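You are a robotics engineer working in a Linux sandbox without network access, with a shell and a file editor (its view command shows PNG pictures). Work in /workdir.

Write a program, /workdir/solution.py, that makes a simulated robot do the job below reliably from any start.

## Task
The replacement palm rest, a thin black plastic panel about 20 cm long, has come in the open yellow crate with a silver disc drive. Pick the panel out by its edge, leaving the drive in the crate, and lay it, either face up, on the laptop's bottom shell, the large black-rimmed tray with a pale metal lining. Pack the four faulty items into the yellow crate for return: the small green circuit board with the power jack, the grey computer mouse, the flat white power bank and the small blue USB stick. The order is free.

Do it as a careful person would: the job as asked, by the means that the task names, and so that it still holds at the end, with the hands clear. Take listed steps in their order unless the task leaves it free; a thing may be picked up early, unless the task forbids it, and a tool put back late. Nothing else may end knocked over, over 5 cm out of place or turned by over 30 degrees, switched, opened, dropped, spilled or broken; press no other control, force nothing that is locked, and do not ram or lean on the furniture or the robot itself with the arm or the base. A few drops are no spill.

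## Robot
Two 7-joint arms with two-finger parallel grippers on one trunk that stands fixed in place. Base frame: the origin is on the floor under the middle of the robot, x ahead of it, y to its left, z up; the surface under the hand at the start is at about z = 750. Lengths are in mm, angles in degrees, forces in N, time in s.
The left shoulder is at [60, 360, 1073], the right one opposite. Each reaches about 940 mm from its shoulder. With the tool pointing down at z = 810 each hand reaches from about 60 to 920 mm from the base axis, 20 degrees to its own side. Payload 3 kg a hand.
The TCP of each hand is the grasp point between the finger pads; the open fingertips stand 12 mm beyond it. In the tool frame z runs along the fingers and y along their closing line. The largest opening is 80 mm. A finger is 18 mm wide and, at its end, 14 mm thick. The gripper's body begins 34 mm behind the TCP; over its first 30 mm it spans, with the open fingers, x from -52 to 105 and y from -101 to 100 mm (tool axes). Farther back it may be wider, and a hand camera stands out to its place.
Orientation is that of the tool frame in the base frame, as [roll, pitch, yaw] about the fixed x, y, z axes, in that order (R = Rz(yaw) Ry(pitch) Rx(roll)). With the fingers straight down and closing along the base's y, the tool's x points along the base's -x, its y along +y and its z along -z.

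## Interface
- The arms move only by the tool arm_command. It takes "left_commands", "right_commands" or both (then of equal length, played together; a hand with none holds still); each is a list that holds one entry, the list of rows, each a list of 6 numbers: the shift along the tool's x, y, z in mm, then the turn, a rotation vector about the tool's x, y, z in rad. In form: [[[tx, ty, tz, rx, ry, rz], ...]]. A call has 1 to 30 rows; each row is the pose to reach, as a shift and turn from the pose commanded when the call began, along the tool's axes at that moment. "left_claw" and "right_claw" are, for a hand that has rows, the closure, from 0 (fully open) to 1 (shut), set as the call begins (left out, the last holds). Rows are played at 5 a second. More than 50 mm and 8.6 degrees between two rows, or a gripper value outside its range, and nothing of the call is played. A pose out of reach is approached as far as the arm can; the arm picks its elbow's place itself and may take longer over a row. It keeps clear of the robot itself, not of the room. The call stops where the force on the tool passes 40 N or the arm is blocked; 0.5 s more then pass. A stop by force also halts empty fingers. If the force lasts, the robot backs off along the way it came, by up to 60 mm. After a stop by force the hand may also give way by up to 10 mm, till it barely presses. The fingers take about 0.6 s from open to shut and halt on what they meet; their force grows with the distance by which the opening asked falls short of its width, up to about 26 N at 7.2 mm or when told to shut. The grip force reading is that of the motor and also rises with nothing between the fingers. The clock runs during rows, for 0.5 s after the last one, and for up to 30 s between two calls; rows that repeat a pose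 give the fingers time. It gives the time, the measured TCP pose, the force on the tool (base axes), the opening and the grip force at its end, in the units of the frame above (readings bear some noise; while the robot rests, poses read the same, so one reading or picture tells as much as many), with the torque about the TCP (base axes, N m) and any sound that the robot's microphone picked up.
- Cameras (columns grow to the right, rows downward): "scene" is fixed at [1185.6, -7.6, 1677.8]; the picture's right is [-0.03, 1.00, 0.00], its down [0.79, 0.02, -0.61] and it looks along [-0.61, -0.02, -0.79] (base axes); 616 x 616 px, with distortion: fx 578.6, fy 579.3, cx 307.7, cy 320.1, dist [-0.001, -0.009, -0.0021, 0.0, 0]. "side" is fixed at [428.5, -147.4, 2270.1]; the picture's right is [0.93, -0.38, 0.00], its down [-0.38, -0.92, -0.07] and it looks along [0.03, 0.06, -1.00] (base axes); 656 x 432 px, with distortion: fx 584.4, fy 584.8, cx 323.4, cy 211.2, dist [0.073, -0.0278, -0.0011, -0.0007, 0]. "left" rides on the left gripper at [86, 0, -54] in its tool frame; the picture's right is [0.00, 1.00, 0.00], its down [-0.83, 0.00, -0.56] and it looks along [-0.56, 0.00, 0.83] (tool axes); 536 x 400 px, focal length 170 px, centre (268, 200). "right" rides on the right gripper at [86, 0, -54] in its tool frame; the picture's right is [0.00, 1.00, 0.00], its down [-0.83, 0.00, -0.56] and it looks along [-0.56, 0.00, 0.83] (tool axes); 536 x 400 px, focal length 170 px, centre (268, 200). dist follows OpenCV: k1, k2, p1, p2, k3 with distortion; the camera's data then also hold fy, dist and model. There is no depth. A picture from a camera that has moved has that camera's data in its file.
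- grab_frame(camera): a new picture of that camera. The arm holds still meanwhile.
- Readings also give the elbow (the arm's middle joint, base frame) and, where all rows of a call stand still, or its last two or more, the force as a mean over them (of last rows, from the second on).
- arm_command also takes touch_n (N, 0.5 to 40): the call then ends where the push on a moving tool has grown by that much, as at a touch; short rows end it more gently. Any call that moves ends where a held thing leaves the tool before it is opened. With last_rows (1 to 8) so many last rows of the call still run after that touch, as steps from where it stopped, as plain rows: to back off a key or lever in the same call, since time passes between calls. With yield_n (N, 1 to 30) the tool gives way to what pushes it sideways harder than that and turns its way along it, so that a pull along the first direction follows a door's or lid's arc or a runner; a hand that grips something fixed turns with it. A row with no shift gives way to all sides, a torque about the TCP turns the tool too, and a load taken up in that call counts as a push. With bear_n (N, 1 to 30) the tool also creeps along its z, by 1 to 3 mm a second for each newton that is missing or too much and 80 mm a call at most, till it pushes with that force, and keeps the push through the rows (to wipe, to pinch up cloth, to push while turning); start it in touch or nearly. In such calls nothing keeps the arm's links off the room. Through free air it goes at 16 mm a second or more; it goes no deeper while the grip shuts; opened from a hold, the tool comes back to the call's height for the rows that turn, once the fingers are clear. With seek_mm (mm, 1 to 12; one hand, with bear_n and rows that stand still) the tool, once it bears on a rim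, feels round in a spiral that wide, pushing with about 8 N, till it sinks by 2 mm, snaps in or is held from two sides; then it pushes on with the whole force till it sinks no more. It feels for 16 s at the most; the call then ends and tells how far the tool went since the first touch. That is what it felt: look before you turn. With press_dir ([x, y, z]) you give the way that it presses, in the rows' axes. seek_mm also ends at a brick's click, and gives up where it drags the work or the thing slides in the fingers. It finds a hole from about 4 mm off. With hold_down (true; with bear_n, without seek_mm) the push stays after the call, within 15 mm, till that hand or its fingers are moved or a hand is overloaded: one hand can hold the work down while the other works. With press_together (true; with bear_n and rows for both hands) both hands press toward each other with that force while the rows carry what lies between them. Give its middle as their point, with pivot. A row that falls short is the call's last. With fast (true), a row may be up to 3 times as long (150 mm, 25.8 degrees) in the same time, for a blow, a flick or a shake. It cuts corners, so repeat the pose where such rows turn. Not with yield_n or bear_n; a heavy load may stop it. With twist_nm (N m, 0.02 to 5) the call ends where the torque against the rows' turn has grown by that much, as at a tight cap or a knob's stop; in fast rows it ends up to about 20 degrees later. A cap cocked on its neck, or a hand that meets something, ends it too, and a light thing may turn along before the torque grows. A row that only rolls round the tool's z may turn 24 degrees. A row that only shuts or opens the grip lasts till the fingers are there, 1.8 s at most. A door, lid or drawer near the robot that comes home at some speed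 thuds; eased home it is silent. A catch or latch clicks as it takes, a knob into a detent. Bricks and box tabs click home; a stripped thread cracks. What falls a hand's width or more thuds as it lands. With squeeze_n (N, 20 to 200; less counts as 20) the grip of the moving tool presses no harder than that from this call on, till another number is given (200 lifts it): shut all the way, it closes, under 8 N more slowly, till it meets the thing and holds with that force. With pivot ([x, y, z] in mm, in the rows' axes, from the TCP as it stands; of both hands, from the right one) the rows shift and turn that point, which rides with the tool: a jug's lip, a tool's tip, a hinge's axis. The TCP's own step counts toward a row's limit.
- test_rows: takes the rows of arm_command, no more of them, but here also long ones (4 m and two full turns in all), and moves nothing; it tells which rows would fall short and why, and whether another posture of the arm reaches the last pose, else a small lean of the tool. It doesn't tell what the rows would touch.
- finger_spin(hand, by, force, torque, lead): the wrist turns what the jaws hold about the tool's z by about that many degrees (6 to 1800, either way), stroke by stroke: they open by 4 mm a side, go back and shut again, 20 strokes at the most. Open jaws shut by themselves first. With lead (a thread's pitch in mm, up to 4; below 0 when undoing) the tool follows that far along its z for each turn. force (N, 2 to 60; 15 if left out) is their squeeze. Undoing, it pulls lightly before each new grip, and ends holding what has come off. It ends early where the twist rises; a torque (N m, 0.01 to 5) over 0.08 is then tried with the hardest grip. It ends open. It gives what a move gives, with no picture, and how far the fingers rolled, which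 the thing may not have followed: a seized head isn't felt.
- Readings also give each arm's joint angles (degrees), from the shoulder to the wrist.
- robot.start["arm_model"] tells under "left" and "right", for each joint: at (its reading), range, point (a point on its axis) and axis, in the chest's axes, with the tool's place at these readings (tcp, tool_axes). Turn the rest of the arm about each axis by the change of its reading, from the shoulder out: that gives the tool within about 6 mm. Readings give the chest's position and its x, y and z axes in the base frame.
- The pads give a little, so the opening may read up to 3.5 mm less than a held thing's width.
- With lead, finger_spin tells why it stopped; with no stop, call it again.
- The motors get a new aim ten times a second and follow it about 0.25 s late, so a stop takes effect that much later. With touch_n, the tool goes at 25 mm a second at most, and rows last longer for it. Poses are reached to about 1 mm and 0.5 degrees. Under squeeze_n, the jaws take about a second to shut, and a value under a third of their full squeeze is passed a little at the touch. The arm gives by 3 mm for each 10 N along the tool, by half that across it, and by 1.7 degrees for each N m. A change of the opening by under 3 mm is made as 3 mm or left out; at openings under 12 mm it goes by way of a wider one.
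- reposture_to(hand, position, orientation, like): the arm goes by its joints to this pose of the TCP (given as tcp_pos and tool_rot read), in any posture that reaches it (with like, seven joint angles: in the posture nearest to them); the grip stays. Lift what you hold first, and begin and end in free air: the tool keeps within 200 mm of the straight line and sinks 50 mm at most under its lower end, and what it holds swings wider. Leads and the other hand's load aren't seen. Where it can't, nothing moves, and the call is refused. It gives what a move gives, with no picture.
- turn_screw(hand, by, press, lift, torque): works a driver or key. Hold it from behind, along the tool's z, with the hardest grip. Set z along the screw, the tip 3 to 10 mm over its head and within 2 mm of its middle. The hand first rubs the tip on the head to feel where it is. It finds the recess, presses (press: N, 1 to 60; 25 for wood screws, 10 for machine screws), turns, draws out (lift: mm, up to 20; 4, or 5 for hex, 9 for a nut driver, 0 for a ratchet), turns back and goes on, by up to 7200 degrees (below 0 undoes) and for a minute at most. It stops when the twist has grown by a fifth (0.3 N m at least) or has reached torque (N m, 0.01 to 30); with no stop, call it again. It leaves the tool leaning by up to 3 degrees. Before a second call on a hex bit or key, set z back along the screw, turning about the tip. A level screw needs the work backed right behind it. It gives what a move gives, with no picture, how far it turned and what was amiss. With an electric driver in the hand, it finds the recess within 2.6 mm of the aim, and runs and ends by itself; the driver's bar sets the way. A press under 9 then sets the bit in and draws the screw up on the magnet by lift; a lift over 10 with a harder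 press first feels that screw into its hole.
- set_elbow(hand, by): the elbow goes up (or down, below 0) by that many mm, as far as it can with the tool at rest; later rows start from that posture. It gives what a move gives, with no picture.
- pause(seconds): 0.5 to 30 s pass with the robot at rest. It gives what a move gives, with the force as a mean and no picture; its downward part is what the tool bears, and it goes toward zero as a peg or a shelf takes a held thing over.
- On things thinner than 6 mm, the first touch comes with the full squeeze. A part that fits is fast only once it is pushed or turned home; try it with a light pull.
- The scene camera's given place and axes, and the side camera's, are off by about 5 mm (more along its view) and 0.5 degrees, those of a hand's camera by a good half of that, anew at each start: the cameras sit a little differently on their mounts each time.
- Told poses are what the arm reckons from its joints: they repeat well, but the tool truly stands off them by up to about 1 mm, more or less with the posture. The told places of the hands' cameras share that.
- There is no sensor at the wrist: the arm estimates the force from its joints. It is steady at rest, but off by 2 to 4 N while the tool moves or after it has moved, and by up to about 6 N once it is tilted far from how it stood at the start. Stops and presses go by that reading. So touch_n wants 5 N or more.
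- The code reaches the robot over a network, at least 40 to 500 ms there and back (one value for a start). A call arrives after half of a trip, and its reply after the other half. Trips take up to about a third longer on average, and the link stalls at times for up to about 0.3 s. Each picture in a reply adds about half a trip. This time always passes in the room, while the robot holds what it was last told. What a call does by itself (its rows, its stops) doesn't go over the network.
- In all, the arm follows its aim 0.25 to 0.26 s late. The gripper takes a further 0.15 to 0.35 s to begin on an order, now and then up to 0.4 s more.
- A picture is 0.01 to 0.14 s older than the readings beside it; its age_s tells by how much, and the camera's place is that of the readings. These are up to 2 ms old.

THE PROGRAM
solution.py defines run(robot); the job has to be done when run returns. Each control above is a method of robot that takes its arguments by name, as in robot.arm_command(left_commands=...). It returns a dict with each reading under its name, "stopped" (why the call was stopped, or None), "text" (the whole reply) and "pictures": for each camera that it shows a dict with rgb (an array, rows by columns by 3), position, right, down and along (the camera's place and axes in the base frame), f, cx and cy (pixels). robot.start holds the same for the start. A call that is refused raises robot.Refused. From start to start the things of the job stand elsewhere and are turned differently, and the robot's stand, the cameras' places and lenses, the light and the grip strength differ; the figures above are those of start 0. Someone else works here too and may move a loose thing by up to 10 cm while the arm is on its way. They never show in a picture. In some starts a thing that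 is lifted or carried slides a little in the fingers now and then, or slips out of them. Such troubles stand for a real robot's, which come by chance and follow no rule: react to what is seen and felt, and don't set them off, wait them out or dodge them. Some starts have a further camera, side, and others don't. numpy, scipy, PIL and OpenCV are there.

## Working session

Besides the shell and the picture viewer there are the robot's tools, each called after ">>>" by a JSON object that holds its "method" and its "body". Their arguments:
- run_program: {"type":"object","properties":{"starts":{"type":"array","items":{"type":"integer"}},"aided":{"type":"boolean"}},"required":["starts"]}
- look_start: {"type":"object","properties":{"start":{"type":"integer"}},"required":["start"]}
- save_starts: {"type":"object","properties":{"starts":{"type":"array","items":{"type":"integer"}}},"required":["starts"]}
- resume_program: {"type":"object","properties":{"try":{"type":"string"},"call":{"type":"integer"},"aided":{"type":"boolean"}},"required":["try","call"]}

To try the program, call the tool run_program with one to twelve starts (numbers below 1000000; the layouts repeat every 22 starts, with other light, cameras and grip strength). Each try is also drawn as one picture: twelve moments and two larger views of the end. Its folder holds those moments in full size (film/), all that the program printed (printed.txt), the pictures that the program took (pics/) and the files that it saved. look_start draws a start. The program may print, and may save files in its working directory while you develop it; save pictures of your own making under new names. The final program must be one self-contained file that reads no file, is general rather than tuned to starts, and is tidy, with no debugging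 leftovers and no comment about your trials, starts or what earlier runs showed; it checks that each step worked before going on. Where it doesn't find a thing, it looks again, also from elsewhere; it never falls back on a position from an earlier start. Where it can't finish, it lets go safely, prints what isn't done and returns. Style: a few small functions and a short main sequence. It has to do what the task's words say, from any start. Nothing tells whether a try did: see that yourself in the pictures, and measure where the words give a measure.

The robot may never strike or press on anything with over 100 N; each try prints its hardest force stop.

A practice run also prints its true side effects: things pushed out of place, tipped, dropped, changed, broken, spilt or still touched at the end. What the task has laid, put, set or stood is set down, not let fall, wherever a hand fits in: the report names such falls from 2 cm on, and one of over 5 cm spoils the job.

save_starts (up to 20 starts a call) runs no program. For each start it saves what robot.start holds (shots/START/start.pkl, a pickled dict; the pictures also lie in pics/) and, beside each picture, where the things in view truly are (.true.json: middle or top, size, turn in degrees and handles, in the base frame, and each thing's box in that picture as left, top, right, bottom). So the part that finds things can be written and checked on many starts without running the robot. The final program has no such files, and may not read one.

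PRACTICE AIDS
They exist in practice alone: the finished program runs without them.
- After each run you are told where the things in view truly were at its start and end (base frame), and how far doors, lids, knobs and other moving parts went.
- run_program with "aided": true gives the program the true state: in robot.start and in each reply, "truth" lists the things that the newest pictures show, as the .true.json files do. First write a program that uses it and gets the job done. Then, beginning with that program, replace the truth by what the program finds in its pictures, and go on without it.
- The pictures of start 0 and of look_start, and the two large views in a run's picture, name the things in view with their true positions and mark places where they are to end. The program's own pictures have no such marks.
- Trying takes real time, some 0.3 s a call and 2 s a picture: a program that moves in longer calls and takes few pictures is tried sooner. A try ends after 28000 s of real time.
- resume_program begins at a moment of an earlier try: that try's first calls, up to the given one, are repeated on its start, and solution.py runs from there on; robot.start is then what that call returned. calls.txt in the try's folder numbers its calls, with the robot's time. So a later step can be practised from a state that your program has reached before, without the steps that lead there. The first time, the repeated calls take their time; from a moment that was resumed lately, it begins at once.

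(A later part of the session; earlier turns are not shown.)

>>> {"method": "run_program", "body": {"starts": [138,160,182,154,155,156,157,158,159,161,162,163], "aided": true}}

```text
start 138: the program ran to its end; ended at 481 s after 211 calls; force stops 0; side effects: none; picture: runs/033_start138/film.png
truly, at the start (base frame, mm): palm rest middle [410.0, 0.0, 881.0], turned -180.0 degrees; laptop bottom shell middle [781.0, 33.0, 775.0], turned 90.0 degrees; power bank middle [541.0, 528.0, 758.0], turned -171.0 degrees; parts bin middle [454.0, 16.0, 812.0], turned -99.0 degrees; power jack board middle [387.0, 185.0, 757.0], turned 10.0 degrees; computer mouse middle [405.0, -365.0, 769.0], turned 15.0 degrees; usb stick middle [529.0, 174.0, 754.0], turned 112.0 degrees; disc drive eject button middle [427.0, -73.0, 890.0], slid to -0.0 (shut 0.0, open 2.0); disc drive tray middle [402.0, -19.0, 889.0], slid to 0.0 (shut 0.0, open 95.0); disc drive middle [406.0, -8.0, 890.0], turned -173.0 degrees; soldering iron cord middle [782.0, -227.0, 777.0]; soldering iron plug middle [665.0, -420.0, 807.0], turned 90.0 degrees; tweezers leg middle [602.0, 303.0, 754.0], turned to -0.0 degrees (shut 0.0, open 6.0); tweezers middle [608.0, 306.0, 754.0], turned 90.0 degrees
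truly, at the end (base frame, mm): palm rest middle [782.0, 42.0, 788.0], turned 180.0 degrees; laptop bottom shell middle [781.0, 33.0, 775.0], turned 90.0 degrees; power bank middle [459.0, 30.0, 782.0], turned 170.0 degrees; parts bin middle [457.0, 30.0, 812.0], turned -100.0 degrees; power jack board middle [415.0, 77.0, 779.0], turned -105.0 degrees; computer mouse middle [457.0, 27.0, 809.0], turned -12.0 degrees; usb stick middle [397.0, 78.0, 771.0], turned 76.0 degrees
truly, parts that move: disc drive eject button slides from 0 (shut) to 2 (open) mm: -0 at the start, -0 to -0 on the way, -0 at the end; disc drive tray slides from 0 (shut) to 95 (open) mm: 0 at the start, 0 to 0 on the way, 0 at the end; tweezers leg turns from 0 (shut) to 6 (open) degrees: -0 at the start, -0 to -0 on the way, -0 at the end; bench socket switch turns from -14 (shut) to 14 (open) degrees: -14 at the start, -14 to -14 on the way, -14 at the end; fan rotor turns from 0 (shut) to 360 (open) degrees: 0 at the start, 0 to 0 on the way, 0 at the end; hinge leaf turns from 0 (shut) to 175 (open) degrees: -0 at the start, -0 to -0 on the way, -0 at the end; bit case lid turns from 0 (shut) to 180 (open) degrees: 180 at the start, 180 to 180 on the way, 180 at the end; multimeter dial turns from 0 (shut) to 120 (open) degrees: 0 at the start, 0 to 0 on the way, 0 at the end
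Setback: the right arm was stopped: stopped in row 7 (right hand): the held thing left the tool; the commanded pose is now the measured one
Setback: the left arm was stopped: stopped in row 6 (left hand): the held thing left the tool; the commanded pose is now the measured one
Setback: the left arm was stopped: stopped in row 15 (left hand): the held thing left the tool; the commanded pose is now the measured one
Setback: the left arm was stopped: stopped in row 9 (left hand): the held thing left the tool; the commanded pose is now the measured one
Setback: the left arm was stopped: stopped in row 6 (left hand): the held thing left the tool; the commanded pose is now the measured one
sim 481 s, real 528 s

start 160: the program ran to its end; ended at 381 s after 149 calls; force stops 0; side effects: none; picture: runs/033_start160/film.png
truly, at the start (base frame, mm): palm rest middle [410.0, 0.0, 881.0], turned -180.0 degrees; laptop bottom shell middle [781.0, 33.0, 775.0], turned 90.0 degrees; power bank middle [541.0, 528.0, 758.0], turned -171.0 degrees; parts bin middle [454.0, 16.0, 812.0], turned -99.0 degrees; power jack board middle [387.0, 185.0, 757.0], turned 10.0 degrees; computer mouse middle [405.0, -365.0, 769.0], turned 15.0 degrees; usb stick middle [529.0, 174.0, 754.0], turned 112.0 degrees; disc drive eject button middle [427.0, -73.0, 890.0], slid to -0.0 (shut 0.0, open 2.0); disc drive tray middle [402.0, -19.0, 889.0], slid to 0.0 (shut 0.0, open 95.0); disc drive middle [406.0, -8.0, 890.0], turned -173.0 degrees; tweezers leg middle [602.0, 303.0, 754.0], turned to -0.0 degrees (shut 0.0, open 6.0); tweezers middle [608.0, 306.0, 754.0], turned 90.0 degrees; soldering iron cord middle [782.0, -227.0, 777.0]; steel parts dish middle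 [680.0, 350.0, 759.0], turned 86.0 degrees; soldering iron plug middle [665.0, -420.0, 807.0], turned 90.0 degrees
truly, at the end (base frame, mm): palm rest middle [781.0, 52.0, 788.0], turned -179.0 degrees; laptop bottom shell middle [781.0, 33.0, 775.0], turned 90.0 degrees; power bank middle [455.0, 18.0, 782.0], turned 172.0 degrees; parts bin middle [454.0, 18.0, 812.0], turned -98.0 degrees; power jack board middle [388.0, -11.0, 783.0], turned 83.0 degrees; computer mouse middle [456.0, 20.0, 809.0], turned -8.0 degrees; usb stick middle [387.0, 5.0, 771.0], turned 83.0 degrees
truly, parts that move: disc drive eject button slides from 0 (shut) to 2 (open) mm: -0 at the start, -0 to -0 on the way, -0 at the end; disc drive tray slides from 0 (shut) to 95 (open) mm: 0 at the start, 0 to 0 on the way, 0 at the end; tweezers leg turns from 0 (shut) to 6 (open) degrees: -0 at the start, -0 to -0 on the way, -0 at the end; bench socket switch turns from -14 (shut) to 14 (open) degrees: -14 at the start, -14 to -14 on the way, -14 at the end; fan rotor turns from 0 (shut) to 360 (open) degrees: 0 at the start, 0 to 0 on the way, 0 at the end; hinge leaf turns from 0 (shut) to 175 (open) degrees: -0 at the start, -0 to -0 on the way, -0 at the end; bit case lid turns from 0 (shut) to 180 (open) degrees: 180 at the start, 180 to 180 on the way, 180 at the end; multimeter dial turns from 0 (shut) to 120 (open) degrees: 0 at the start, 0 to 0 on the way, 0 at the end
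sim 381 s, real 419 s

start 182: the program ran to its end; ended at 333 s after 143 calls; force stops 0; side effects: none; picture: runs/033_start182/film.png
truly, at the start (base frame, mm): palm rest middle [410.0, 0.0, 881.0], turned -180.0 degrees; laptop bottom shell middle [781.0, 33.0, 775.0], turned 90.0 degrees; power bank middle [541.0, 528.0, 758.0], turned -171.0 degrees; parts bin middle [454.0, 16.0, 812.0], turned -99.0 degrees; power jack board middle [387.0, 185.0, 757.0], turned 10.0 degrees; computer mouse middle [405.0, -365.0, 769.0], turned 15.0 degrees; usb stick middle [529.0, 174.0, 754.0], turned 112.0 degrees; disc drive tray middle [402.0, -19.0, 889.0], slid to 0.0 (shut 0.0, open 95.0); disc drive middle [406.0, -8.0, 890.0], turned -173.0 degrees; tweezers leg middle [602.0, 303.0, 754.0], turned to -0.0 degrees (shut 0.0, open 6.0); tweezers middle [608.0, 306.0, 754.0], turned 90.0 degrees; steel parts dish middle [680.0, 350.0, 759.0], turned 86.0 degrees; small plastic cup middle [650.0, 530.0, 772.0], turned 90.0 degrees
truly, at the end (base frame, mm): palm rest middle [780.0, 49.0, 788.0], turned 180.0 degrees; laptop bottom shell middle [781.0, 33.0, 775.0], turned 90.0 degrees; power bank middle [457.0, 26.0, 784.0], turned 170.0 degrees; parts bin middle [455.0, 26.0, 812.0], turned -100.0 degrees; power jack board middle [417.0, 73.0, 776.0], turned -101.0 degrees; computer mouse middle [463.0, 24.0, 811.0], turned -10.0 degrees; usb stick middle [373.0, 78.0, 763.0], turned 72.0 degrees
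truly, parts that move: disc drive tray slides from 0 (shut) to 95 (open) mm: 0 at the start, 0 to 0 on the way, 0 at the end; tweezers leg turns from 0 (shut) to 6 (open) degrees: -0 at the start, -0 to -0 on the way, -0 at the end; bit case lid turns from 0 (shut) to 180 (open) degrees: 180 at the start, 180 to 180 on the way, 180 at the end; bench socket switch turns from -14 (shut) to 14 (open) degrees: -14 at the start, -14 to -14 on the way, -14 at the end; disc drive eject button slides from 0 (shut) to 2 (open) mm: -0 at the start, -0 to -0 on the way, -0 at the end; fan rotor turns from 0 (shut) to 360 (open) degrees: 0 at the start, 0 to 0 on the way, 0 at the end; hinge leaf turns from 0 (shut) to 175 (open) degrees: -0 at the start, -0 to -0 on the way, -0 at the end; multimeter dial turns from 0 (shut) to 120 (open) degrees: 0 at the start, 0 to 0 on the way, 0 at the end
sim 333 s, real 389 s

start 154: the program ran to its end; ended at 354 s after 160 calls; force stops 0; side effects: none; picture: runs/033_start154/film.png
truly, at the start (base frame, mm): palm rest middle [460.0, -50.0, 881.0], turned 180.0 degrees; laptop bottom shell middle [831.0, -17.0, 775.0], turned 90.0 degrees; power bank middle [554.0, 332.0, 758.0], turned -73.0 degrees; parts bin middle [524.0, -16.0, 812.0], turned -130.0 degrees; power jack board middle [392.0, 188.0, 757.0], turned 86.0 degrees; computer mouse middle [456.0, -447.0, 769.0], turned -24.0 degrees; usb stick middle [561.0, 195.0, 754.0], turned 17.0 degrees; disc drive tray middle [452.0, -69.0, 889.0], slid to 0.0 (shut 0.0, open 95.0); disc drive middle [456.0, -58.0, 890.0], turned -173.0 degrees; tweezers leg middle [652.0, 253.0, 754.0], turned to -0.0 degrees (shut 0.0, open 6.0); tweezers middle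 [658.0, 256.0, 754.0], turned 90.0 degrees; steel parts dish middle [730.0, 300.0, 759.0], turned 86.0 degrees; small plastic cup middle [700.0, 480.0, 772.0], turned 90.0 degrees
truly, at the end (base frame, mm): palm rest middle [830.0, -30.0, 786.0], turned 179.0 degrees; laptop bottom shell middle [831.0, -17.0, 775.0], turned 90.0 degrees; power bank middle [523.0, -20.0, 783.0], turned 140.0 degrees; parts bin middle [521.0, -19.0, 812.0], turned -130.0 degrees; power jack board middle [458.0, -10.0, 774.0], turned 75.0 degrees; computer mouse middle [521.0, -20.0, 810.0], turned -40.0 degrees; usb stick middle [439.0, 15.0, 758.0], turned 56.0 degrees
truly, parts that move: disc drive tray slides from 0 (shut) to 95 (open) mm: 0 at the start, 0 to 0 on the way, 0 at the end; tweezers leg turns from 0 (shut) to 6 (open) degrees: -0 at the start, -0 to -0 on the way, -0 at the end; bit case lid turns from 0 (shut) to 180 (open) degrees: 180 at the start, 180 to 180 on the way, 180 at the end; disc drive eject button slides from 0 (shut) to 2 (open) mm: -0 at the start, -0 to -0 on the way, -0 at the end; fan rotor turns from 0 (shut) to 360 (open) degrees: 0 at the start, 0 to 0 on the way, 0 at the end; multimeter dial turns from 0 (shut) to 120 (open) degrees: 0 at the start, 0 to 0 on the way, 0 at the end; bench socket switch turns from -14 (shut) to 14 (open) degrees: -14 at the start, -14 to -14 on the way, -14 at the end
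Setback: the left arm was stopped: stopped in row 7 (left hand): the held thing left the tool; the commanded pose is now the measured one
sim 354 s, real 435 s

start 155: the program ran to its end; ended at 371 s after 160 calls; force stops 0; side effects: none; picture: runs/033_start155/film.png
truly, at the start (base frame, mm): palm rest middle [361.0, 10.0, 836.0], turned -170.0 degrees; laptop bottom shell middle [731.0, 33.0, 775.0], turned 90.0 degrees; power bank middle [332.0, 395.0, 758.0], turned 156.0 degrees; parts bin middle [400.0, -102.0, 812.0], turned -71.0 degrees; power jack board middle [350.0, 308.0, 757.0], turned 49.0 degrees; computer mouse middle [328.0, -458.0, 769.0], turned -91.0 degrees; usb stick middle [434.0, 271.0, 754.0], turned -21.0 degrees; soldering iron cord middle [732.0, -227.0, 777.0]; tweezers leg middle [552.0, 303.0, 754.0], turned to -0.0 degrees (shut 0.0, open 6.0); steel parts dish middle [630.0, 350.0, 759.0], turned 86.0 degrees; tweezers middle [558.0, 306.0, 754.0], turned 90.0 degrees; laptop display middle [746.0, 19.0, 758.0], turned 90.0 degrees; small plastic cup middle [600.0, 530.0, 772.0], turned 90.0 degrees; soldering iron plug middle [615.0, -420.0, 807.0], turned 90.0 degrees; disc drive eject button middle [360.0, 97.0, 756.0], slid to -0.0 (shut 0.0, open 2.0); display hinge rail middle [790.0, -165.0, 754.0], turned 177.0 degrees
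truly, at the end (base frame, mm): palm rest middle [730.0, 59.0, 785.0], turned -179.0 degrees; laptop bottom shell middle [731.0, 32.0, 775.0], turned 90.0 degrees; power bank middle [385.0, -106.0, 779.0], turned 19.0 degrees; parts bin middle [400.0, -100.0, 812.0], turned -71.0 degrees; power jack board middle [383.0, -94.0, 761.0], turned 19.0 degrees; computer mouse middle [403.0, -100.0, 806.0], turned -160.0 degrees; usb stick middle [333.0, -102.0, 758.0], turned -70.0 degrees
truly, parts that move: tweezers leg turns from 0 (shut) to 6 (open) degrees: -0 at the start, -0 to -0 on the way, -0 at the end; disc drive eject button slides from 0 (shut) to 2 (open) mm: -0 at the start, -0 to -0 on the way, -0 at the end; disc drive tray slides from 0 (shut) to 95 (open) mm: 0 at the start, 0 to 0 on the way, 0 at the end; bit case lid turns from 0 (shut) to 180 (open) degrees: 180 at the start, 180 to 180 on the way, 180 at the end; fan rotor turns from 0 (shut) to 360 (open) degrees: 0 at the start, 0 to 0 on the way, 0 at the end; bench socket switch turns from -14 (shut) to 14 (open) degrees: -14 at the start, -14 to -14 on the way, -14 at the end; hinge leaf turns from 0 (shut) to 175 (open) degrees: -0 at the start, -0 to -0 on the way, -0 at the end
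The drive is not seen lying in the crate; it is left where it is.
Setback: the left arm was stopped: stopped in row 4 (left hand): the held thing left the tool; the commanded pose is now the measured one
sim 371 s, real 443 s

start 156: the program ran to its end; ended at 385 s after 168 calls; force stops 0; side effects: none; picture: runs/033_start156/film.png
truly, at the start (base frame, mm): palm rest middle [360.0, -50.0, 881.0], turned -180.0 degrees; laptop bottom shell middle [731.0, -17.0, 775.0], turned 90.0 degrees; power bank middle [434.0, 476.0, 757.0], turned 99.0 degrees; parts bin middle [394.0, -112.0, 812.0], turned 118.0 degrees; power jack board middle [326.0, 148.0, 757.0], turned -44.0 degrees; computer mouse middle [465.0, -319.0, 769.0], turned 131.0 degrees; usb stick middle [514.0, 115.0, 754.0], turned -148.0 degrees; disc drive eject button middle [377.0, -123.0, 890.0], slid to -0.0 (shut 0.0, open 2.0); disc drive tray middle [352.0, -69.0, 889.0], slid to 0.0 (shut 0.0, open 95.0); disc drive middle [356.0, -58.0, 890.0], turned -173.0 degrees; tweezers leg middle [552.0, 253.0, 754.0], turned to -0.0 degrees (shut 0.0, open 6.0); tweezers middle [558.0, 256.0, 754.0], turned 90.0 degrees; steel parts dish middle [630.0, 300.0, 759.0], turned 86.0 degrees; soldering iron plug middle [615.0, -470.0, 807.0], turned 90.0 degrees; soldering iron cord middle [732.0, -277.0, 777.0]; small plastic cup middle [600.0, 480.0, 772.0], turned 90.0 degrees
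truly, at the end (base frame, mm): palm rest middle [742.0, -8.0, 782.0], turned 84.0 degrees; laptop bottom shell middle [732.0, -17.0, 775.0], turned 90.0 degrees; power bank middle [395.0, -117.0, 782.0], turned 28.0 degrees; parts bin middle [396.0, -117.0, 812.0], turned 118.0 degrees; power jack board middle [472.0, -115.0, 780.0], turned -47.0 degrees; computer mouse middle [399.0, -121.0, 810.0], turned -147.0 degrees; usb stick middle [456.0, -95.0, 771.0], turned 116.0 degrees
truly, parts that move: disc drive eject button slides from 0 (shut) to 2 (open) mm: -0 at the start, -0 to -0 on the way, -0 at the end; disc drive tray slides from 0 (shut) to 95 (open) mm: 0 at the start, 0 to 0 on the way, 0 at the end; tweezers leg turns from 0 (shut) to 6 (open) degrees: -0 at the start, -0 to -0 on the way, -0 at the end; bit case lid turns from 0 (shut) to 180 (open) degrees: 180 at the start, 180 to 180 on the way, 180 at the end; bench socket switch turns from -14 (shut) to 14 (open) degrees: -14 at the start, -14 to -14 on the way, -14 at the end; fan rotor turns from 0 (shut) to 360 (open) degrees: 0 at the start, 0 to 0 on the way, 0 at the end; hinge leaf turns from 0 (shut) to 175 (open) degrees: -0 at the start, -0 to -0 on the way, -0 at the end; multimeter dial turns from 0 (shut) to 120 (open) degrees: 0 at the start, 0 to 0 on the way, 0 at the end
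Setback: the left arm was stopped: stopped in row 13 (left hand): the held thing left the tool; the commanded pose is now the measured one
sim 385 s, real 471 s

start 157: the program ran to its end; ended at 376 s after 155 calls; force stops 0; side effects: none; picture: runs/033_start157/film.png
truly, at the start (base frame, mm): palm rest middle [460.0, 50.0, 881.0], turned -180.0 degrees; laptop bottom shell middle [831.0, 83.0, 775.0], turned 90.0 degrees; power bank middle [485.0, 436.0, 758.0], turned 167.0 degrees; parts bin middle [518.0, -41.0, 812.0], turned -4.0 degrees; power jack board middle [637.0, 182.0, 757.0], turned -179.0 degrees; computer mouse middle [478.0, -305.0, 769.0], turned 118.0 degrees; usb stick middle [602.0, 253.0, 754.0], turned -142.0 degrees; disc drive middle [456.0, 42.0, 890.0], turned -173.0 degrees; disc drive tray middle [452.0, 31.0, 889.0], slid to 0.0 (shut 0.0, open 95.0); soldering iron plug middle [715.0, -370.0, 807.0], turned 90.0 degrees; soldering iron cord middle [832.0, -177.0, 777.0]; tweezers leg middle [652.0, 353.0, 754.0], turned to -0.0 degrees (shut 0.0, open 6.0); tweezers middle [658.0, 356.0, 754.0], turned 90.0 degrees
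truly, at the end (base frame, mm): palm rest middle [832.0, 69.0, 786.0], turned -85.0 degrees; laptop bottom shell middle [831.0, 83.0, 775.0], turned 90.0 degrees; power bank middle [522.0, -74.0, 790.0], turned 87.0 degrees; parts bin middle [523.0, -42.0, 812.0], turned -4.0 degrees; power jack board middle [558.0, -91.0, 774.0], turned 180.0 degrees; computer mouse middle [523.0, -16.0, 792.0], turned 93.0 degrees; usb stick middle [545.0, -136.0, 758.0], turned -156.0 degrees
truly, parts that move: disc drive tray slides from 0 (shut) to 95 (open) mm: 0 at the start, 0 to 0 on the way, 0 at the end; tweezers leg turns from 0 (shut) to 6 (open) degrees: -0 at the start, -0 to -0 on the way, -0 at the end; bench socket switch turns from -14 (shut) to 14 (open) degrees: -14 at the start, -14 to -14 on the way, -14 at the end; disc drive eject button slides from 0 (shut) to 2 (open) mm: -0 at the start, -0 to -0 on the way, -0 at the end; bit case lid turns from 0 (shut) to 180 (open) degrees: 180 at the start, 180 to 180 on the way, 180 at the end; fan rotor turns from 0 (shut) to 360 (open) degrees: 0 at the start, 0 to 0 on the way, 0 at the end; multimeter dial turns from 0 (shut) to 120 (open) degrees: 0 at the start, 0 to 0 on the way, 0 at the end
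Setback: the USB stick has moved
sim 376 s, real 506 s

start 158: the program ran to its end; ended at 362 s after 147 calls; force stops 0; side effects: none; picture: runs/033_start158/film.png
truly, at the start (base frame, mm): palm rest middle [360.0, -50.0, 881.0], turned 180.0 degrees; laptop bottom shell middle [731.0, -17.0, 775.0], turned 90.0 degrees; power bank middle [305.0, 483.0, 757.0], turned 167.0 degrees; parts bin middle [440.0, -77.0, 812.0], turned -163.0 degrees; power jack board middle [407.0, 142.0, 757.0], turned 132.0 degrees; computer mouse middle [375.0, -288.0, 769.0], turned -5.0 degrees; usb stick middle [352.0, 243.0, 754.0], turned -1.0 degrees; steel parts dish middle [630.0, 300.0, 759.0], turned 86.0 degrees; tweezers leg middle [552.0, 253.0, 754.0], turned to -0.0 degrees (shut 0.0, open 6.0); small plastic cup middle [600.0, 480.0, 772.0], turned 90.0 degrees; tweezers middle [558.0, 256.0, 754.0], turned 90.0 degrees; disc drive middle [356.0, -58.0, 890.0], turned -173.0 degrees; foam swab middle [618.0, 534.0, 753.0], turned 1.0 degrees; disc drive tray middle [352.0, -69.0, 889.0], slid to 0.0 (shut 0.0, open 95.0); soldering iron cord middle [732.0, -277.0, 777.0]; multimeter dial middle [669.0, 600.0, 783.0], turned to 0.0 degrees (shut 0.0, open 120.0)
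truly, at the end (base frame, mm): palm rest middle [734.0, -26.0, 787.0], turned -180.0 degrees; laptop bottom shell middle [731.0, -17.0, 775.0], turned 90.0 degrees; power bank middle [430.0, -81.0, 782.0], turned 107.0 degrees; parts bin middle [429.0, -79.0, 812.0], turned -163.0 degrees; power jack board middle [378.0, -35.0, 783.0], turned -163.0 degrees; computer mouse middle [430.0, -79.0, 809.0], turned 98.0 degrees; usb stick middle [387.0, -25.0, 771.0], turned 18.0 degrees
truly, parts that move: tweezers leg turns from 0 (shut) to 6 (open) degrees: -0 at the start, -0 to -0 on the way, -0 at the end; disc drive tray slides from 0 (shut) to 95 (open) mm: 0 at the start, 0 to 0 on the way, 0 at the end; multimeter dial turns from 0 (shut) to 120 (open) degrees: 0 at the start, 0 to 0 on the way, 0 at the end; bit case lid turns from 0 (shut) to 180 (open) degrees: 180 at the start, 180 to 180 on the way, 180 at the end; bench socket switch turns from -14 (shut) to 14 (open) degrees: -14 at the start, -14 to -14 on the way, -14 at the end; fan rotor turns from 0 (shut) to 360 (open) degrees: 0 at the start, 0 to 0 on the way, 0 at the end
sim 362 s, real 459 s

start 159: the program ran to its end; ended at 364 s after 145 calls; force stops 0; side effects: none; picture: runs/033_start159/film.png
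truly, at the start (base frame, mm): palm rest middle [360.0, -50.0, 881.0], turned -180.0 degrees; laptop bottom shell middle [731.0, -17.0, 775.0], turned 90.0 degrees; power bank middle [375.0, 356.0, 758.0], turned 112.0 degrees; parts bin middle [406.0, -104.0, 812.0], turned 35.0 degrees; power jack board middle [295.0, 130.0, 757.0], turned 120.0 degrees; computer mouse middle [489.0, -402.0, 769.0], turned 143.0 degrees; usb stick middle [380.0, 269.0, 754.0], turned 168.0 degrees; soldering iron cord middle [732.0, -277.0, 777.0]; display hinge rail middle [791.0, -215.0, 754.0], turned 177.0 degrees; laptop display middle [746.0, -31.0, 758.0], turned 90.0 degrees; disc drive middle [356.0, -58.0, 890.0], turned -173.0 degrees; disc drive tray middle [352.0, -69.0, 889.0], slid to 0.0 (shut 0.0, open 95.0); copper braid coil middle [843.0, -233.0, 752.0], turned 90.0 degrees; white aerial wire middle [858.0, -90.0, 762.0]; grey aerial wire middle [891.0, -96.0, 769.0]; soldering iron plug middle [615.0, -470.0, 807.0], turned 90.0 degrees
truly, at the end (base frame, mm): palm rest middle [734.0, -31.0, 786.0], turned -84.0 degrees; laptop bottom shell middle [731.0, -17.0, 775.0], turned 90.0 degrees; power bank middle [402.0, -107.0, 783.0], turned -55.0 degrees; parts bin middle [402.0, -107.0, 812.0], turned 35.0 degrees; power jack board middle [400.0, -167.0, 779.0], turned 20.0 degrees; computer mouse middle [398.0, -111.0, 810.0], turned 127.0 degrees; usb stick middle [413.0, -184.0, 771.0], turned -150.0 degrees
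truly, parts that move: disc drive tray slides from 0 (shut) to 95 (open) mm: 0 at the start, 0 to 0 on the way, 0 at the end; tweezers leg turns from 0 (shut) to 6 (open) degrees: -0 at the start, -0 to -0 on the way, -0 at the end; bit case lid turns from 0 (shut) to 180 (open) degrees: 180 at the start, 180 to 180 on the way, 180 at the end; bench socket switch turns from -14 (shut) to 14 (open) degrees: -14 at the start, -14 to -14 on the way, -14 at the end; fan rotor turns from 0 (shut) to 360 (open) degrees: 0 at the start, 0 to 0 on the way, 0 at the end; multimeter dial turns from 0 (shut) to 120 (open) degrees: 0 at the start, 0 to 0 on the way, 0 at the end
sim 364 s, real 441 s

start 161: the program ran to its end; ended at 325 s after 147 calls; force stops 0; side effects: none; picture: runs/033_start161/film.png
truly, at the start (base frame, mm): palm rest middle [310.0, -50.0, 881.0], turned -180.0 degrees; laptop bottom shell middle [681.0, -17.0, 775.0], turned 90.0 degrees; power bank middle [296.0, 521.0, 757.0], turned -162.0 degrees; parts bin middle [298.0, -131.0, 812.0], turned -2.0 degrees; power jack board middle [411.0, 189.0, 757.0], turned -165.0 degrees; computer mouse middle [337.0, -522.0, 769.0], turned -149.0 degrees; usb stick middle [366.0, 271.0, 754.0], turned 40.0 degrees; soldering iron cord middle [682.0, -277.0, 777.0]; disc drive middle [306.0, -58.0, 890.0], turned -173.0 degrees; disc drive tray middle [302.0, -69.0, 889.0], slid to 0.0 (shut 0.0, open 95.0); tweezers leg middle [502.0, 253.0, 754.0], turned to -0.0 degrees (shut 0.0, open 6.0); tweezers middle [508.0, 256.0, 754.0], turned 90.0 degrees; display hinge rail middle [741.0, -215.0, 754.0], turned 177.0 degrees; soldering iron plug middle [565.0, -470.0, 807.0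], turned 90.0 degrees; laptop display middle [696.0, -31.0, 758.0], turned 90.0 degrees; steel parts dish middle [580.0, 300.0, 759.0], turned 86.0 degrees
truly, at the end (base frame, mm): palm rest middle [683.0, -26.0, 786.0], turned -87.0 degrees; laptop bottom shell middle [681.0, -17.0, 775.0], turned 90.0 degrees; power bank middle [288.0, -173.0, 789.0], turned 87.0 degrees; parts bin middle [291.0, -133.0, 812.0], turned -3.0 degrees; power jack board middle [256.0, -190.0, 775.0], turned -167.0 degrees; computer mouse middle [297.0, -114.0, 792.0], turned -92.0 degrees; usb stick middle [278.0, -212.0, 771.0], turned 7.0 degrees
truly, parts that move: disc drive tray slides from 0 (shut) to 95 (open) mm: 0 at the start, 0 to 0 on the way, 0 at the end; tweezers leg turns from 0 (shut) to 6 (open) degrees: -0 at the start, -0 to -0 on the way, -0 at the end; bit case lid turns from 0 (shut) to 180 (open) degrees: 180 at the start, 180 to 180 on the way, 180 at the end; bench socket switch turns from -14 (shut) to 14 (open) degrees: -14 at the start, -14 to -14 on the way, -14 at the end; fan rotor turns from 0 (shut) to 360 (open) degrees: 0 at the start, 0 to 0 on the way, 0 at the end; multimeter dial turns from 0 (shut) to 120 (open) degrees: 0 at the start, 0 to 0 on the way, 0 at the end; board holder jaw slides from 0 (shut) to 60 (open) mm: -0 at the start, -0 to -0 on the way, -0 at the end
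sim 325 s, real 419 s

start 162: the program ran to its end; ended at 375 s after 145 calls; force stops 0; side effects: none; picture: runs/033_start162/film.png
truly, at the start (base frame, mm): palm rest middle [360.0, -50.0, 881.0], turned 180.0 degrees; laptop bottom shell middle [731.0, -17.0, 775.0], turned 90.0 degrees; power bank middle [468.0, 434.0, 758.0], turned -91.0 degrees; parts bin middle [400.0, -120.0, 812.0], turned 43.0 degrees; power jack board middle [387.0, 208.0, 757.0], turned 31.0 degrees; computer mouse middle [457.0, -330.0, 769.0], turned -86.0 degrees; usb stick middle [320.0, 95.0, 754.0], turned -139.0 degrees; steel parts dish middle [630.0, 300.0, 759.0], turned 86.0 degrees; tweezers leg middle [552.0, 253.0, 754.0], turned to -0.0 degrees (shut 0.0, open 6.0); tweezers middle [558.0, 256.0, 754.0], turned 90.0 degrees; small plastic cup middle [600.0, 480.0, 772.0], turned 90.0 degrees; modem card middle [778.0, 265.0, 754.0], turned 78.0 degrees; laptop speaker middle [783.0, 224.0, 756.0], turned 105.0 degrees; bit case lid middle [815.0, 247.0, 753.0], turned to 180.0 degrees (shut 0.0, open 180.0); latch block middle [825.0, 279.0, 757.0], turned 110.0 degrees; soldering iron cord middle [732.0, -277.0, 777.0]
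truly, at the end (base frame, mm): palm rest middle [733.0, -29.0, 786.0], turned -179.0 degrees; laptop bottom shell middle [731.0, -17.0, 775.0], turned 90.0 degrees; power bank middle [394.0, -125.0, 783.0], turned 133.0 degrees; parts bin middle [394.0, -125.0, 812.0], turned 43.0 degrees; power jack board middle [409.0, -191.0, 783.0], turned 43.0 degrees; computer mouse middle [398.0, -118.0, 809.0], turned -40.0 degrees; usb stick middle [413.0, -197.0, 771.0], turned -138.0 degrees
truly, parts that move: tweezers leg turns from 0 (shut) to 6 (open) degrees: -0 at the start, -0 to -0 on the way, -0 at the end; bit case lid turns from 0 (shut) to 180 (open) degrees: 180 at the start, 180 to 180 on the way, 180 at the end; disc drive tray slides from 0 (shut) to 95 (open) mm: 0 at the start, 0 to 0 on the way, 0 at the end; bench socket switch turns from -14 (shut) to 14 (open) degrees: -14 at the start, -14 to -14 on the way, -14 at the end; fan rotor turns from 0 (shut) to 360 (open) degrees: 0 at the start, 0 to 0 on the way, 0 at the end; multimeter dial turns from 0 (shut) to 120 (open) degrees: 0 at the start, 0 to 0 on the way, 0 at the end
sim 375 s, real 447 s

start 163: the program ran to its end; ended at 352 s after 149 calls; force stops 0; side effects: none; picture: runs/033_start163/film.png
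truly, at the start (base frame, mm): palm rest middle [460.0, -50.0, 881.0], turned -180.0 degrees; laptop bottom shell middle [831.0, -17.0, 775.0], turned 90.0 degrees; power bank middle [441.0, 454.0, 757.0], turned -85.0 degrees; parts bin middle [445.0, -106.0, 812.0], turned -177.0 degrees; power jack board middle [398.0, 216.0, 757.0], turned -152.0 degrees; computer mouse middle [436.0, -336.0, 769.0], turned 24.0 degrees; usb stick middle [486.0, 163.0, 754.0], turned 20.0 degrees; disc drive tray middle [452.0, -69.0, 889.0], slid to 0.0 (shut 0.0, open 95.0); disc drive middle [456.0, -58.0, 890.0], turned -173.0 degrees; tweezers leg middle [652.0, 253.0, 754.0], turned to -0.0 degrees (shut 0.0, open 6.0); tweezers middle [658.0, 256.0, 754.0], turned 90.0 degrees; steel parts dish middle [730.0, 300.0, 759.0], turned 86.0 degrees; soldering iron plug middle [715.0, -470.0, 807.0], turned 90.0 degrees
truly, at the end (base frame, mm): palm rest middle [824.0, 25.0, 784.0], turned 177.0 degrees; laptop bottom shell middle [831.0, -17.0, 775.0], turned 90.0 degrees; power bank middle [438.0, -105.0, 782.0], turned -86.0 degrees; parts bin middle [438.0, -105.0, 812.0], turned -176.0 degrees; power jack board middle [401.0, -49.0, 783.0], turned -174.0 degrees; computer mouse middle [434.0, -106.0, 809.0], turned 90.0 degrees; usb stick middle [410.0, -42.0, 771.0], turned 4.0 degrees
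truly, parts that move: disc drive tray slides from 0 (shut) to 95 (open) mm: 0 at the start, 0 to 0 on the way, 0 at the end; tweezers leg turns from 0 (shut) to 6 (open) degrees: -0 at the start, -0 to -0 on the way, -0 at the end; bit case lid turns from 0 (shut) to 180 (open) degrees: 180 at the start, 180 to 180 on the way, 180 at the end; disc drive eject button slides from 0 (shut) to 2 (open) mm: -0 at the start, -0 to -0 on the way, -0 at the end; fan rotor turns from 0 (shut) to 360 (open) degrees: 0 at the start, 0 to 0 on the way, 0 at the end; multimeter dial turns from 0 (shut) to 120 (open) degrees: 0 at the start, 0 to 0 on the way, 0 at the end; bench socket switch turns from -14 (shut) to 14 (open) degrees: -14 at the start, -14 to -14 on the way, -14 at the end
sim 352 s, real 516 s
```

```bash
cd /workdir; ls runs | awk -F_start '{a[$1]=a[$1]" "$2} END{for(k in a) print k":"a[k]}' | sort; ls runs/033_start155; ls dev; dev/lg 033_start138 | grep -E "PRINT|pick|INHAND|left the" | cut -c1-200
```

```text
003: 15
004: 1
005: 3
006: 1
007: 3
008: 10 15
009: 1 3
010: 3
011: 3
012: 10 21
013: 21
014: 12 16
015: 44 45 46 47 48 49 50 51 52 53 54
016: 55 56 57 58 59 60 61 62 63 64 65
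017: 2
018: 1 11 8
019: 0 16 5 6
020: 13 18 22 6
021: 22 6
022: 22 6
023: 0 13 18 7
024: 22 46 47 48 51 53
025: 48 49 51 54
026: 54 57
027: 67 68 69 70 76 77
028: 78 81 82 83 85 86
029: 100 105 107 75 80 99
030: 66 71 72 74 75 87
031: 111 112 113 114 116 117 120 123 125 126 128 130
032: 132 137 138 140 141 143 144 146 148 149 151 153
033: 138 154 155 156 157 158 159 160 161 162 163 182
calls.txt
film
film.png
log.txt
pics
printed.txt
solution.py
d.py
ds.py
e1.py
e2.py
env.py
expA.py
expB.py
fits.pkl
hook.py
lg
lib0.py
mont.py
mounts.pkl
off.py
pn
rv.py
t1.py
t10.py
t11.py
t12.py
t13.py
t14.py
t15.py
t16.py
t17.py
t18.py
t19.py
t2.py
t20.py
t21.py
t22.py
t23.py
t24.py
t25.py
t26.py
t27.py
t28.py
t3.py
t30.py
t31.py
t32.py
t4.py
t5.py
t6.py
t6.txt
t7.py
t8.py
t9.py
tab.py
vis.py
 92.7 133 #41 INHAND palm rest [-0.1 1.3 93.1] tilt 0
 115.4 162 #47 INHAND palm rest [ 0. 4.6 93.1] tilt 26
 180.7 223 #75 INHAND usb stick [ 3.1 -0.2 16.1] tilt 0
 180.7 223 #75 pick ('right', 18, ([-20. , -0.8, -17.4, 0.2, 30.1, 0.1]))
 182.7 225 #76 arm r 19 [515. 170.9 916.1] [-180. -28. -72.] w 0.0 F [-0.2, 0.1, -2.1] q [ 71 50 -24 69 -5 79 -54] row 7 (right hand): the held thing left the tool; the commanded pose is now
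 182.7 225 #76 PRINT Setback: the right arm was stopped: row 7 (right hand): the held thing left the tool; the commanded pose is now the measured one
 215.1 249 #89 INHAND usb stick [8.2 1. 9.8] tilt 0
 215.1 249 #89 pick ('left', 18, ([ 0.5, -0.2, -14.8, 0.1, 0. , -164.9]))
 254.0 293 #106 INHAND power jack board [13.8 0.3 28.4] tilt 1
 254.0 293 #106 pick ('left', 40, ([-14.9, 3.5, -17.2, 11.8, 44.1, -28.4]))
 295.0 346 #124 INHAND power bank [-15.1 -0.2 11. ] tilt 0
 295.0 346 #124 pick ('left', 68, ([-18.1, -0.2, -15.7, 18.5, 0.3, 178.8]))
 296.8 349 #125 arm l 16 [530.6 479.4 828. ] [179. 8. 97.] w 49.9 F [0.9, 3.2, -0.1] q [ -28 17 12 140 10 25 -108] row 6 (left hand): the held thing left the tool; the commanded pose is now 
 296.8 349 #125 PRINT Setback: the left arm was stopped: row 6 (left hand): the held thing left the tool; the commanded pose is now the measured one
 318.7 367 #136 INHAND power bank [-13.8 0.7 11.4] tilt 0
 318.7 367 #136 pick ('left', 68, ([-16.4, -0.1, -16.3, 18.5, 0.1, 179. ]))
 322.7 371 #137 arm l 15 [501.1 291.9 858.8] [179. -4. 90.] w 49.9 F [1.7, -0.4, 0.6] q [ -4 7 12 148 -12 25 -71] row 15 (left hand): the held thing left the tool; the commanded pose is now 
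 322.7 371 #137 PRINT Setback: the left arm was stopped: row 15 (left hand): the held thing left the tool; the commanded pose is now the measured one
 350.6 396 #152 INHAND power bank [-12.4 0.8 11.4] tilt 0
 350.6 396 #152 pick ('left', 68, ([ -17.1, 0. , -16.6, -18.7, -0.2, -179. ]))
 353.0 400 #153 arm l 20 [493.6 233.4 912.6] [179. 4. 89.] w 49.9 F [1.3, 2.8, -0.6] q [ 44 -1 -28 148 5 32 -80] row 9 (left hand): the held thing left the tool; the commanded pose is now th
 353.0 400 #153 PRINT Setback: the left arm was stopped: row 9 (left hand): the held thing left the tool; the commanded pose is now the measured one
 376.5 423 #166 INHAND power bank [-11.4 0.1 11.3] tilt 0
 376.5 423 #166 pick ('left', 68, ([-17.1, 0.2, -16.7, 18.7, 0.5, 179. ]))
 378.2 425 #167 arm l 18 [494.6 230.1 909.5] [179. 8. 90.] w 49.9 F [0.1, 3.1, -1.9] q [ 46 -1 -31 148 14 31 -86] row 6 (left hand): the held thing left the tool; the commanded pose is now t
 378.2 425 #167 PRINT Setback: the left arm was stopped: row 6 (left hand): the held thing left the tool; the commanded pose is now the measured one
 400.3 444 #178 INHAND power bank [-12.1 0.2 11.3] tilt 0
 400.3 444 #178 pick ('left', 68, ([ -16.8, 0.4, -16.5, -19. , 0.1, -178.8]))
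 404.6 450 #179 INHAND power bank [-9.6 0.3 10.4] tilt 35
 452.3 498 #199 INHAND computer mouse [-13.8 -0.3 -4.4] tilt 3
 452.3 498 #199 pick ('left', 60, ([-15.3, 0.1, -14.6, -0. , -0.3, 179.9]))
```

```bash
cd /workdir; for r in 003_start15 004_start1 006_start1 008_start15 014_start16; do echo "=== $r"; ls runs/$r; tail -n 25 runs/$r/solution.py | cut -c1-200; tail -n 6 runs/$r/printed.txt | cut -c1-250; done 2>&1 | head -230
```

```text
=== 003_start15
calls.txt
film
film.png
pics
printed.txt
solution.py
def run(robot):
    r = robot.pause(seconds=5)
    print(r["text"])
    print([k for k in r])
    print([m for m in dir(robot) if not m.startswith('_')])
    print(r.get("truth"))
right_elbow: [138.1, -345.9, 1390.0]
chest position: [-0.1, 0.1, 1073.0]
chest axes: [[1.0, 0.0, 0.0], [0.0, 1.0, 0.0], [0.0, 0.0, 1.0]]
['stopped', 'text', 'time', 'left_tcp_pos', 'left_tool_rot', 'left_contact_force', 'left_mean force', 'left_wrist_torque', 'left_gripper_width', 'left_finger_force', 'left_joint angles', 'left_elbow', 'right_tcp_pos', 'right_tool_rot', 'right_contact
['Refused', 'start']
[{'name': 'palm rest', 'centre': [332.0, -98.0, 832.0], 'size': [178.0, 204.0, 13.0], 'yaw': 179.0, 'tilt': 63, 'foot_top_z': [750.0, 914.0]}, {'name': 'laptop bottom shell', 'centre': [731.0, -67.0, 775.0], 'size': [337.0, 237.0, 19.0], 'yaw': 90.0,
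=== 004_start1
pics
tail: cannot open 'runs/004_start1/solution.py' for reading: No such file or directory
tail: cannot open 'runs/004_start1/printed.txt' for reading: No such file or directory
=== 006_start1
calls.txt
film
film.png
pics
printed.txt
solution.py
        if like is not None: a['like']=[float(v) for v in like]
        s.last=s.r.reposture_to(**a); s.say(h,'repost'); print('   ',s.last[h+'_joint angles']); return s.last
    def shot(s,c):
        r=s.r.grab_frame(camera=c); s.seen=r; return r['pictures'][c]
    def truth(s,r=None): return {t['name']:t for t in (r or s.r.start)['truth']}
    def look(s,h,target,d,elev,az,**kw):
        """camera d from target, looking along azimuth az, elev degrees below the horizon"""
        al=hdir(az)*np.cos(np.radians(elev))-Z*np.sin(np.radians(elev))
        R=down(az)@rot([0,1,0],-(elev-56)*-1)
        c=np.asarray(target,float)-al*d
        return s.move(h,c-R@[86,0,-54],R,**kw)
def run(robot):
    b=Bot(robot); T=b.truth()
    b.move('left',[450,420,1150],down(0))
    c=np.array(T['parts bin']['centre']); y=T['parts bin']['yaw']
    b.look('right',c+[0,0,30],220,88,0); b.shot('right')
    b.look('right',c,260,50,0); b.shot('right')
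    b.look('right',c,260,50,90); b.shot('right')
    b.move('right',[450,-350,1150],down(0))
    c=np.array(T['palm rest']['centre'])
    b.look('left',c,230,60,-80); b.shot('left')
    b.look('left',c+[0,0,0],280,45,-80); b.shot('left')
    b.move('left',[450,420,1150],down(0))
    c=np.array(T['power jack board']['centre'])
    b.look('left',c,150,70,0); b.shot('left')
 right 11.3 [399.2, -176.9, 967.4] [179.9, 5.9, -90.0] F [-0.5, -0.5, 0.1] T [-0.08, -0.07, 0.2] w 80.0 0.1 None []
 right 15.7 [450.4, -349.6, 1150.6] [-179.9, 0.2, -179.9] F [-1.7, -0.1, 1.8] T [0.0, -0.07, 0.14] w 80.0 0.0 None []
 left 19.1 [354.3, 42.8, 974.7] [-179.9, -4.1, 99.5] F [2.1, 2.5, 1.4] T [-0.29, 0.1, -0.02] w 80.0 0.1 None []
 left 21.4 [342.7, 111.9, 997.7] [180.0, 11.3, 100.4] F [3.8, -0.9, -0.3] T [0.23, 0.3, -0.09] w 80.0 0.1 None []
 left 25.6 [450.4, 419.9, 1150.8] [179.7, 0.0, -179.8] F [1.7, -1.4, -2.9] T [0.07, 0.06, -0.09] w 80.0 0.1 None []
 left 28.5 [368.8, 307.2, 825.7] [-179.8, -13.8, 179.9] F [2.5, 0.2, 1.3] T [0.06, 0.1, -0.02] w 80.0 0.0 None []
=== 008_start15
calls.txt
film
film.png
pics
printed.txt
solution.py
        for i in range(k):
            q=s.at.copy()
            if i: q+=rs.uniform(-1,1,7)*[.8,.5,.8,.3,2,1,2.5]
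            q,ok,m=s.ik(p,R,np.clip(q,s.lo,s.hi))
            if ok and all(abs(q-o[0]).max()>.3 for o in out): out.append((q,m,s.fk(q)[2][4][2]))
        return out
def run(robot):
    b=Bot(robot); T=b.truth()
    def tr(tag,c='scene',names=('palm rest','disc drive','parts bin','usb stick')):
        b.shot(c); t=b.truth(b.seen)
        print(tag,[(n,t[n]['centre'],t[n]['yaw'],t[n]['tilt'],t[n]['foot_top_z']) for n in names if n in t])
    b.move('right',[450,-450,1150],down(0))
    c=np.array(T['palm rest']['centre'])
    b.look('left',c+[-90,0,0],250,88,-45); tr('a','left')
    u=T['usb stick']; c=np.array(u['centre']); R=down((u['yaw']+90)%180-90)
    b.move('left',c+[0,0,250],R); b.move('left',[c[0],c[1],764],R,step=25,claw=0.5); b.grip('left',1)
    b.move('left',[c[0],c[1],1000],R)
    k=T['parts bin']; c=np.array(k['centre']); R=down((k['yaw']+90)%180-90)
    p=c+R[:,0]*14; 
    b.move('left',[p[0],p[1],1000],R); b.move('left',[p[0],p[1],900],R)
    b.move('left',[p[0],p[1],850],R,step=10,touch_n=6); b.grip('left',0.6); tr('dropped')
    b.grip('left',1)
    p=c+R[:,0]*25+np.array([0,10,0])*(1 if c[1]>0 else -1)
    b.move('left',[p[0],p[1],860],R); b.move('left',[p[0],p[1],760],R,step=10,touch_n=6); tr('probe'); b.shot('side')
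    b.move('left',[p[0],p[1],1000],R)
dropped [('palm rest', [332.0, -98.0, 832.0], 179.0, 63, [750.0, 914.0]), ('disc drive', [309.0, -109.0, 809.0], 179.0, 62, [750.0, 869.0]), ('parts bin', [435.0, -191.0, 812.0], 179.0, 0, [750.0, 875.0]), ('usb stick', [421.0, -191.0, 758.0], -1.0, 
grip left 26.0 [421.0, -190.6, 850.0] [179.9, -0.1, 178.9] F [0.6, -1.7, 1.0] T [0.16, 0.05, -0.01] w 0.0 31.0 None []
 left 26.9 [410.7, -200.0, 860.0] [179.8, 0.0, 179.0] F [0.2, -2.0, -0.6] T [0.14, -0.02, -0.05] w 0.0 30.6 None []
 left 30.4 [409.9, -200.8, 802.6] [179.8, -0.1, 178.9] F [-0.8, -1.5, -0.1] T [0.12, -0.09, -0.04] w 0.0 31.0 stopped in row 8 (left hand): the force on the tool changed by as much as was asked; the commanded pose now lies on the row's line, as far a
probe [('palm rest', [324.0, -98.0, 820.0], 178.0, 48, [750.0, 890.0]), ('parts bin', [455.0, -192.0, 812.0], 178.0, 0, [750.0, 875.0]), ('usb stick', [440.0, -191.0, 758.0], -3.0, 0, [754.0, 763.0])]
 left 32.7 [409.9, -199.9, 1001.1] [-179.9, 0.2, 179.0] F [-0.4, -1.3, 0.3] T [0.18, 0.01, 0.0] w 0.0 30.7 None []
=== 014_start16
calls.txt
film
film.png
pics
printed.txt
solution.py
        return out
def run(robot):
    b=Bot(robot); T=b.truth()
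    b.say=lambda h,tag='': (print('   STOP',b.last['stopped'][:60],b.last[h+'_tcp_pos'],b.last[h+'_contact_force']) if b.last['stopped'] else None)
    def tr(tag,c='side',names=('palm rest','disc drive','parts bin')):
        b.shot(c); t=b.truth(b.seen)
        print(tag,*[(*map(int,t[n]['centre']),int(t[n]['yaw']),t[n]['tilt']) for n in names if n in t],[t[n]['now'] for n in ('disc drive tray','disc drive eject button') if n in t])
    def best(h,p,R):
        q=max(Kin(robot.start,h).sols(np.array(p,float),R,20),key=lambda s:min(s[1],25)-abs(s[0][1])*10)[0]; b.repost(h,p,R,like=np.degrees(q))
    P=T['palm rest']; c=np.array(P['centre']); th=P['tilt']; inside=P['foot_top_z'][0]>752
    s=hdir(P['yaw']+(90 if inside else 0)); L=102 if inside else 89
    a=np.cross(Z,s); z=rot(a,th)@s; n=rot(a,th)@Z; h='left'
    b.move('right',[450,-450,1150],down(0))
    R=frame_y(z,n)
    if R[:,0]@[-1,.3,0]<0: R=frame_y(z,-n)
    p=c-z*(L-18)-n*2
    b.move('left',[400,200,1100],down(0)); best(h,p-z*120,R)
    b.move(h,p-z*50,R,claw=.6); b.move(h,p,R,step=8); tr('at',h); b.grip(h,1); tr('grip',h)
    if inside:
        k=np.array(T['parts bin']['centre'])*[1,1,0]; E=c+z*L-n*6.5; k=k+a*((E-k)@a)
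        def Q(sE,zE,t): W=rot(a,t-th); return k+s*sE+Z*zE+W@(p-E),W@R
        for w in [((E-k)@s,758,th+4),(38,758,58),(0,758,68),(-40,758,80),(-42,900,82)]: b.path(h,[Q(*w)],step=5,turn=1.5); tr(w)
    else:
        for d in (40,80,110,130,160): b.move(h,p-z*d,R,step=4); tr(d,h)
    b.last=robot.pause(seconds=20); tr('end',h)
40 (411, -40, 867, -167, 63) (358, -56, 804, -167, 52) (490, 7, 812, 13, 0) [0.0]
80 (430, -36, 903, -166, 63) (358, -56, 804, -167, 51) (490, 7, 812, 13, 0) [0.0]
110 (443, -34, 929, -166, 63) (362, -54, 756, -167, 0) (493, 8, 812, 14, 0) [0.0]
130 (452, -31, 947, -166, 63) (362, -54, 756, -167, 0) (493, 8, 812, 14, 0) [0.0]
160 (465, -28, 974, -167, 63) (362, -54, 756, -167, 0) (493, 8, 812, 14, 0) [0.0]
end (465, -28, 974, -167, 63) (362, -54, 756, -167, 0) (493, 8, 812, 14, 0) [0.0]
```

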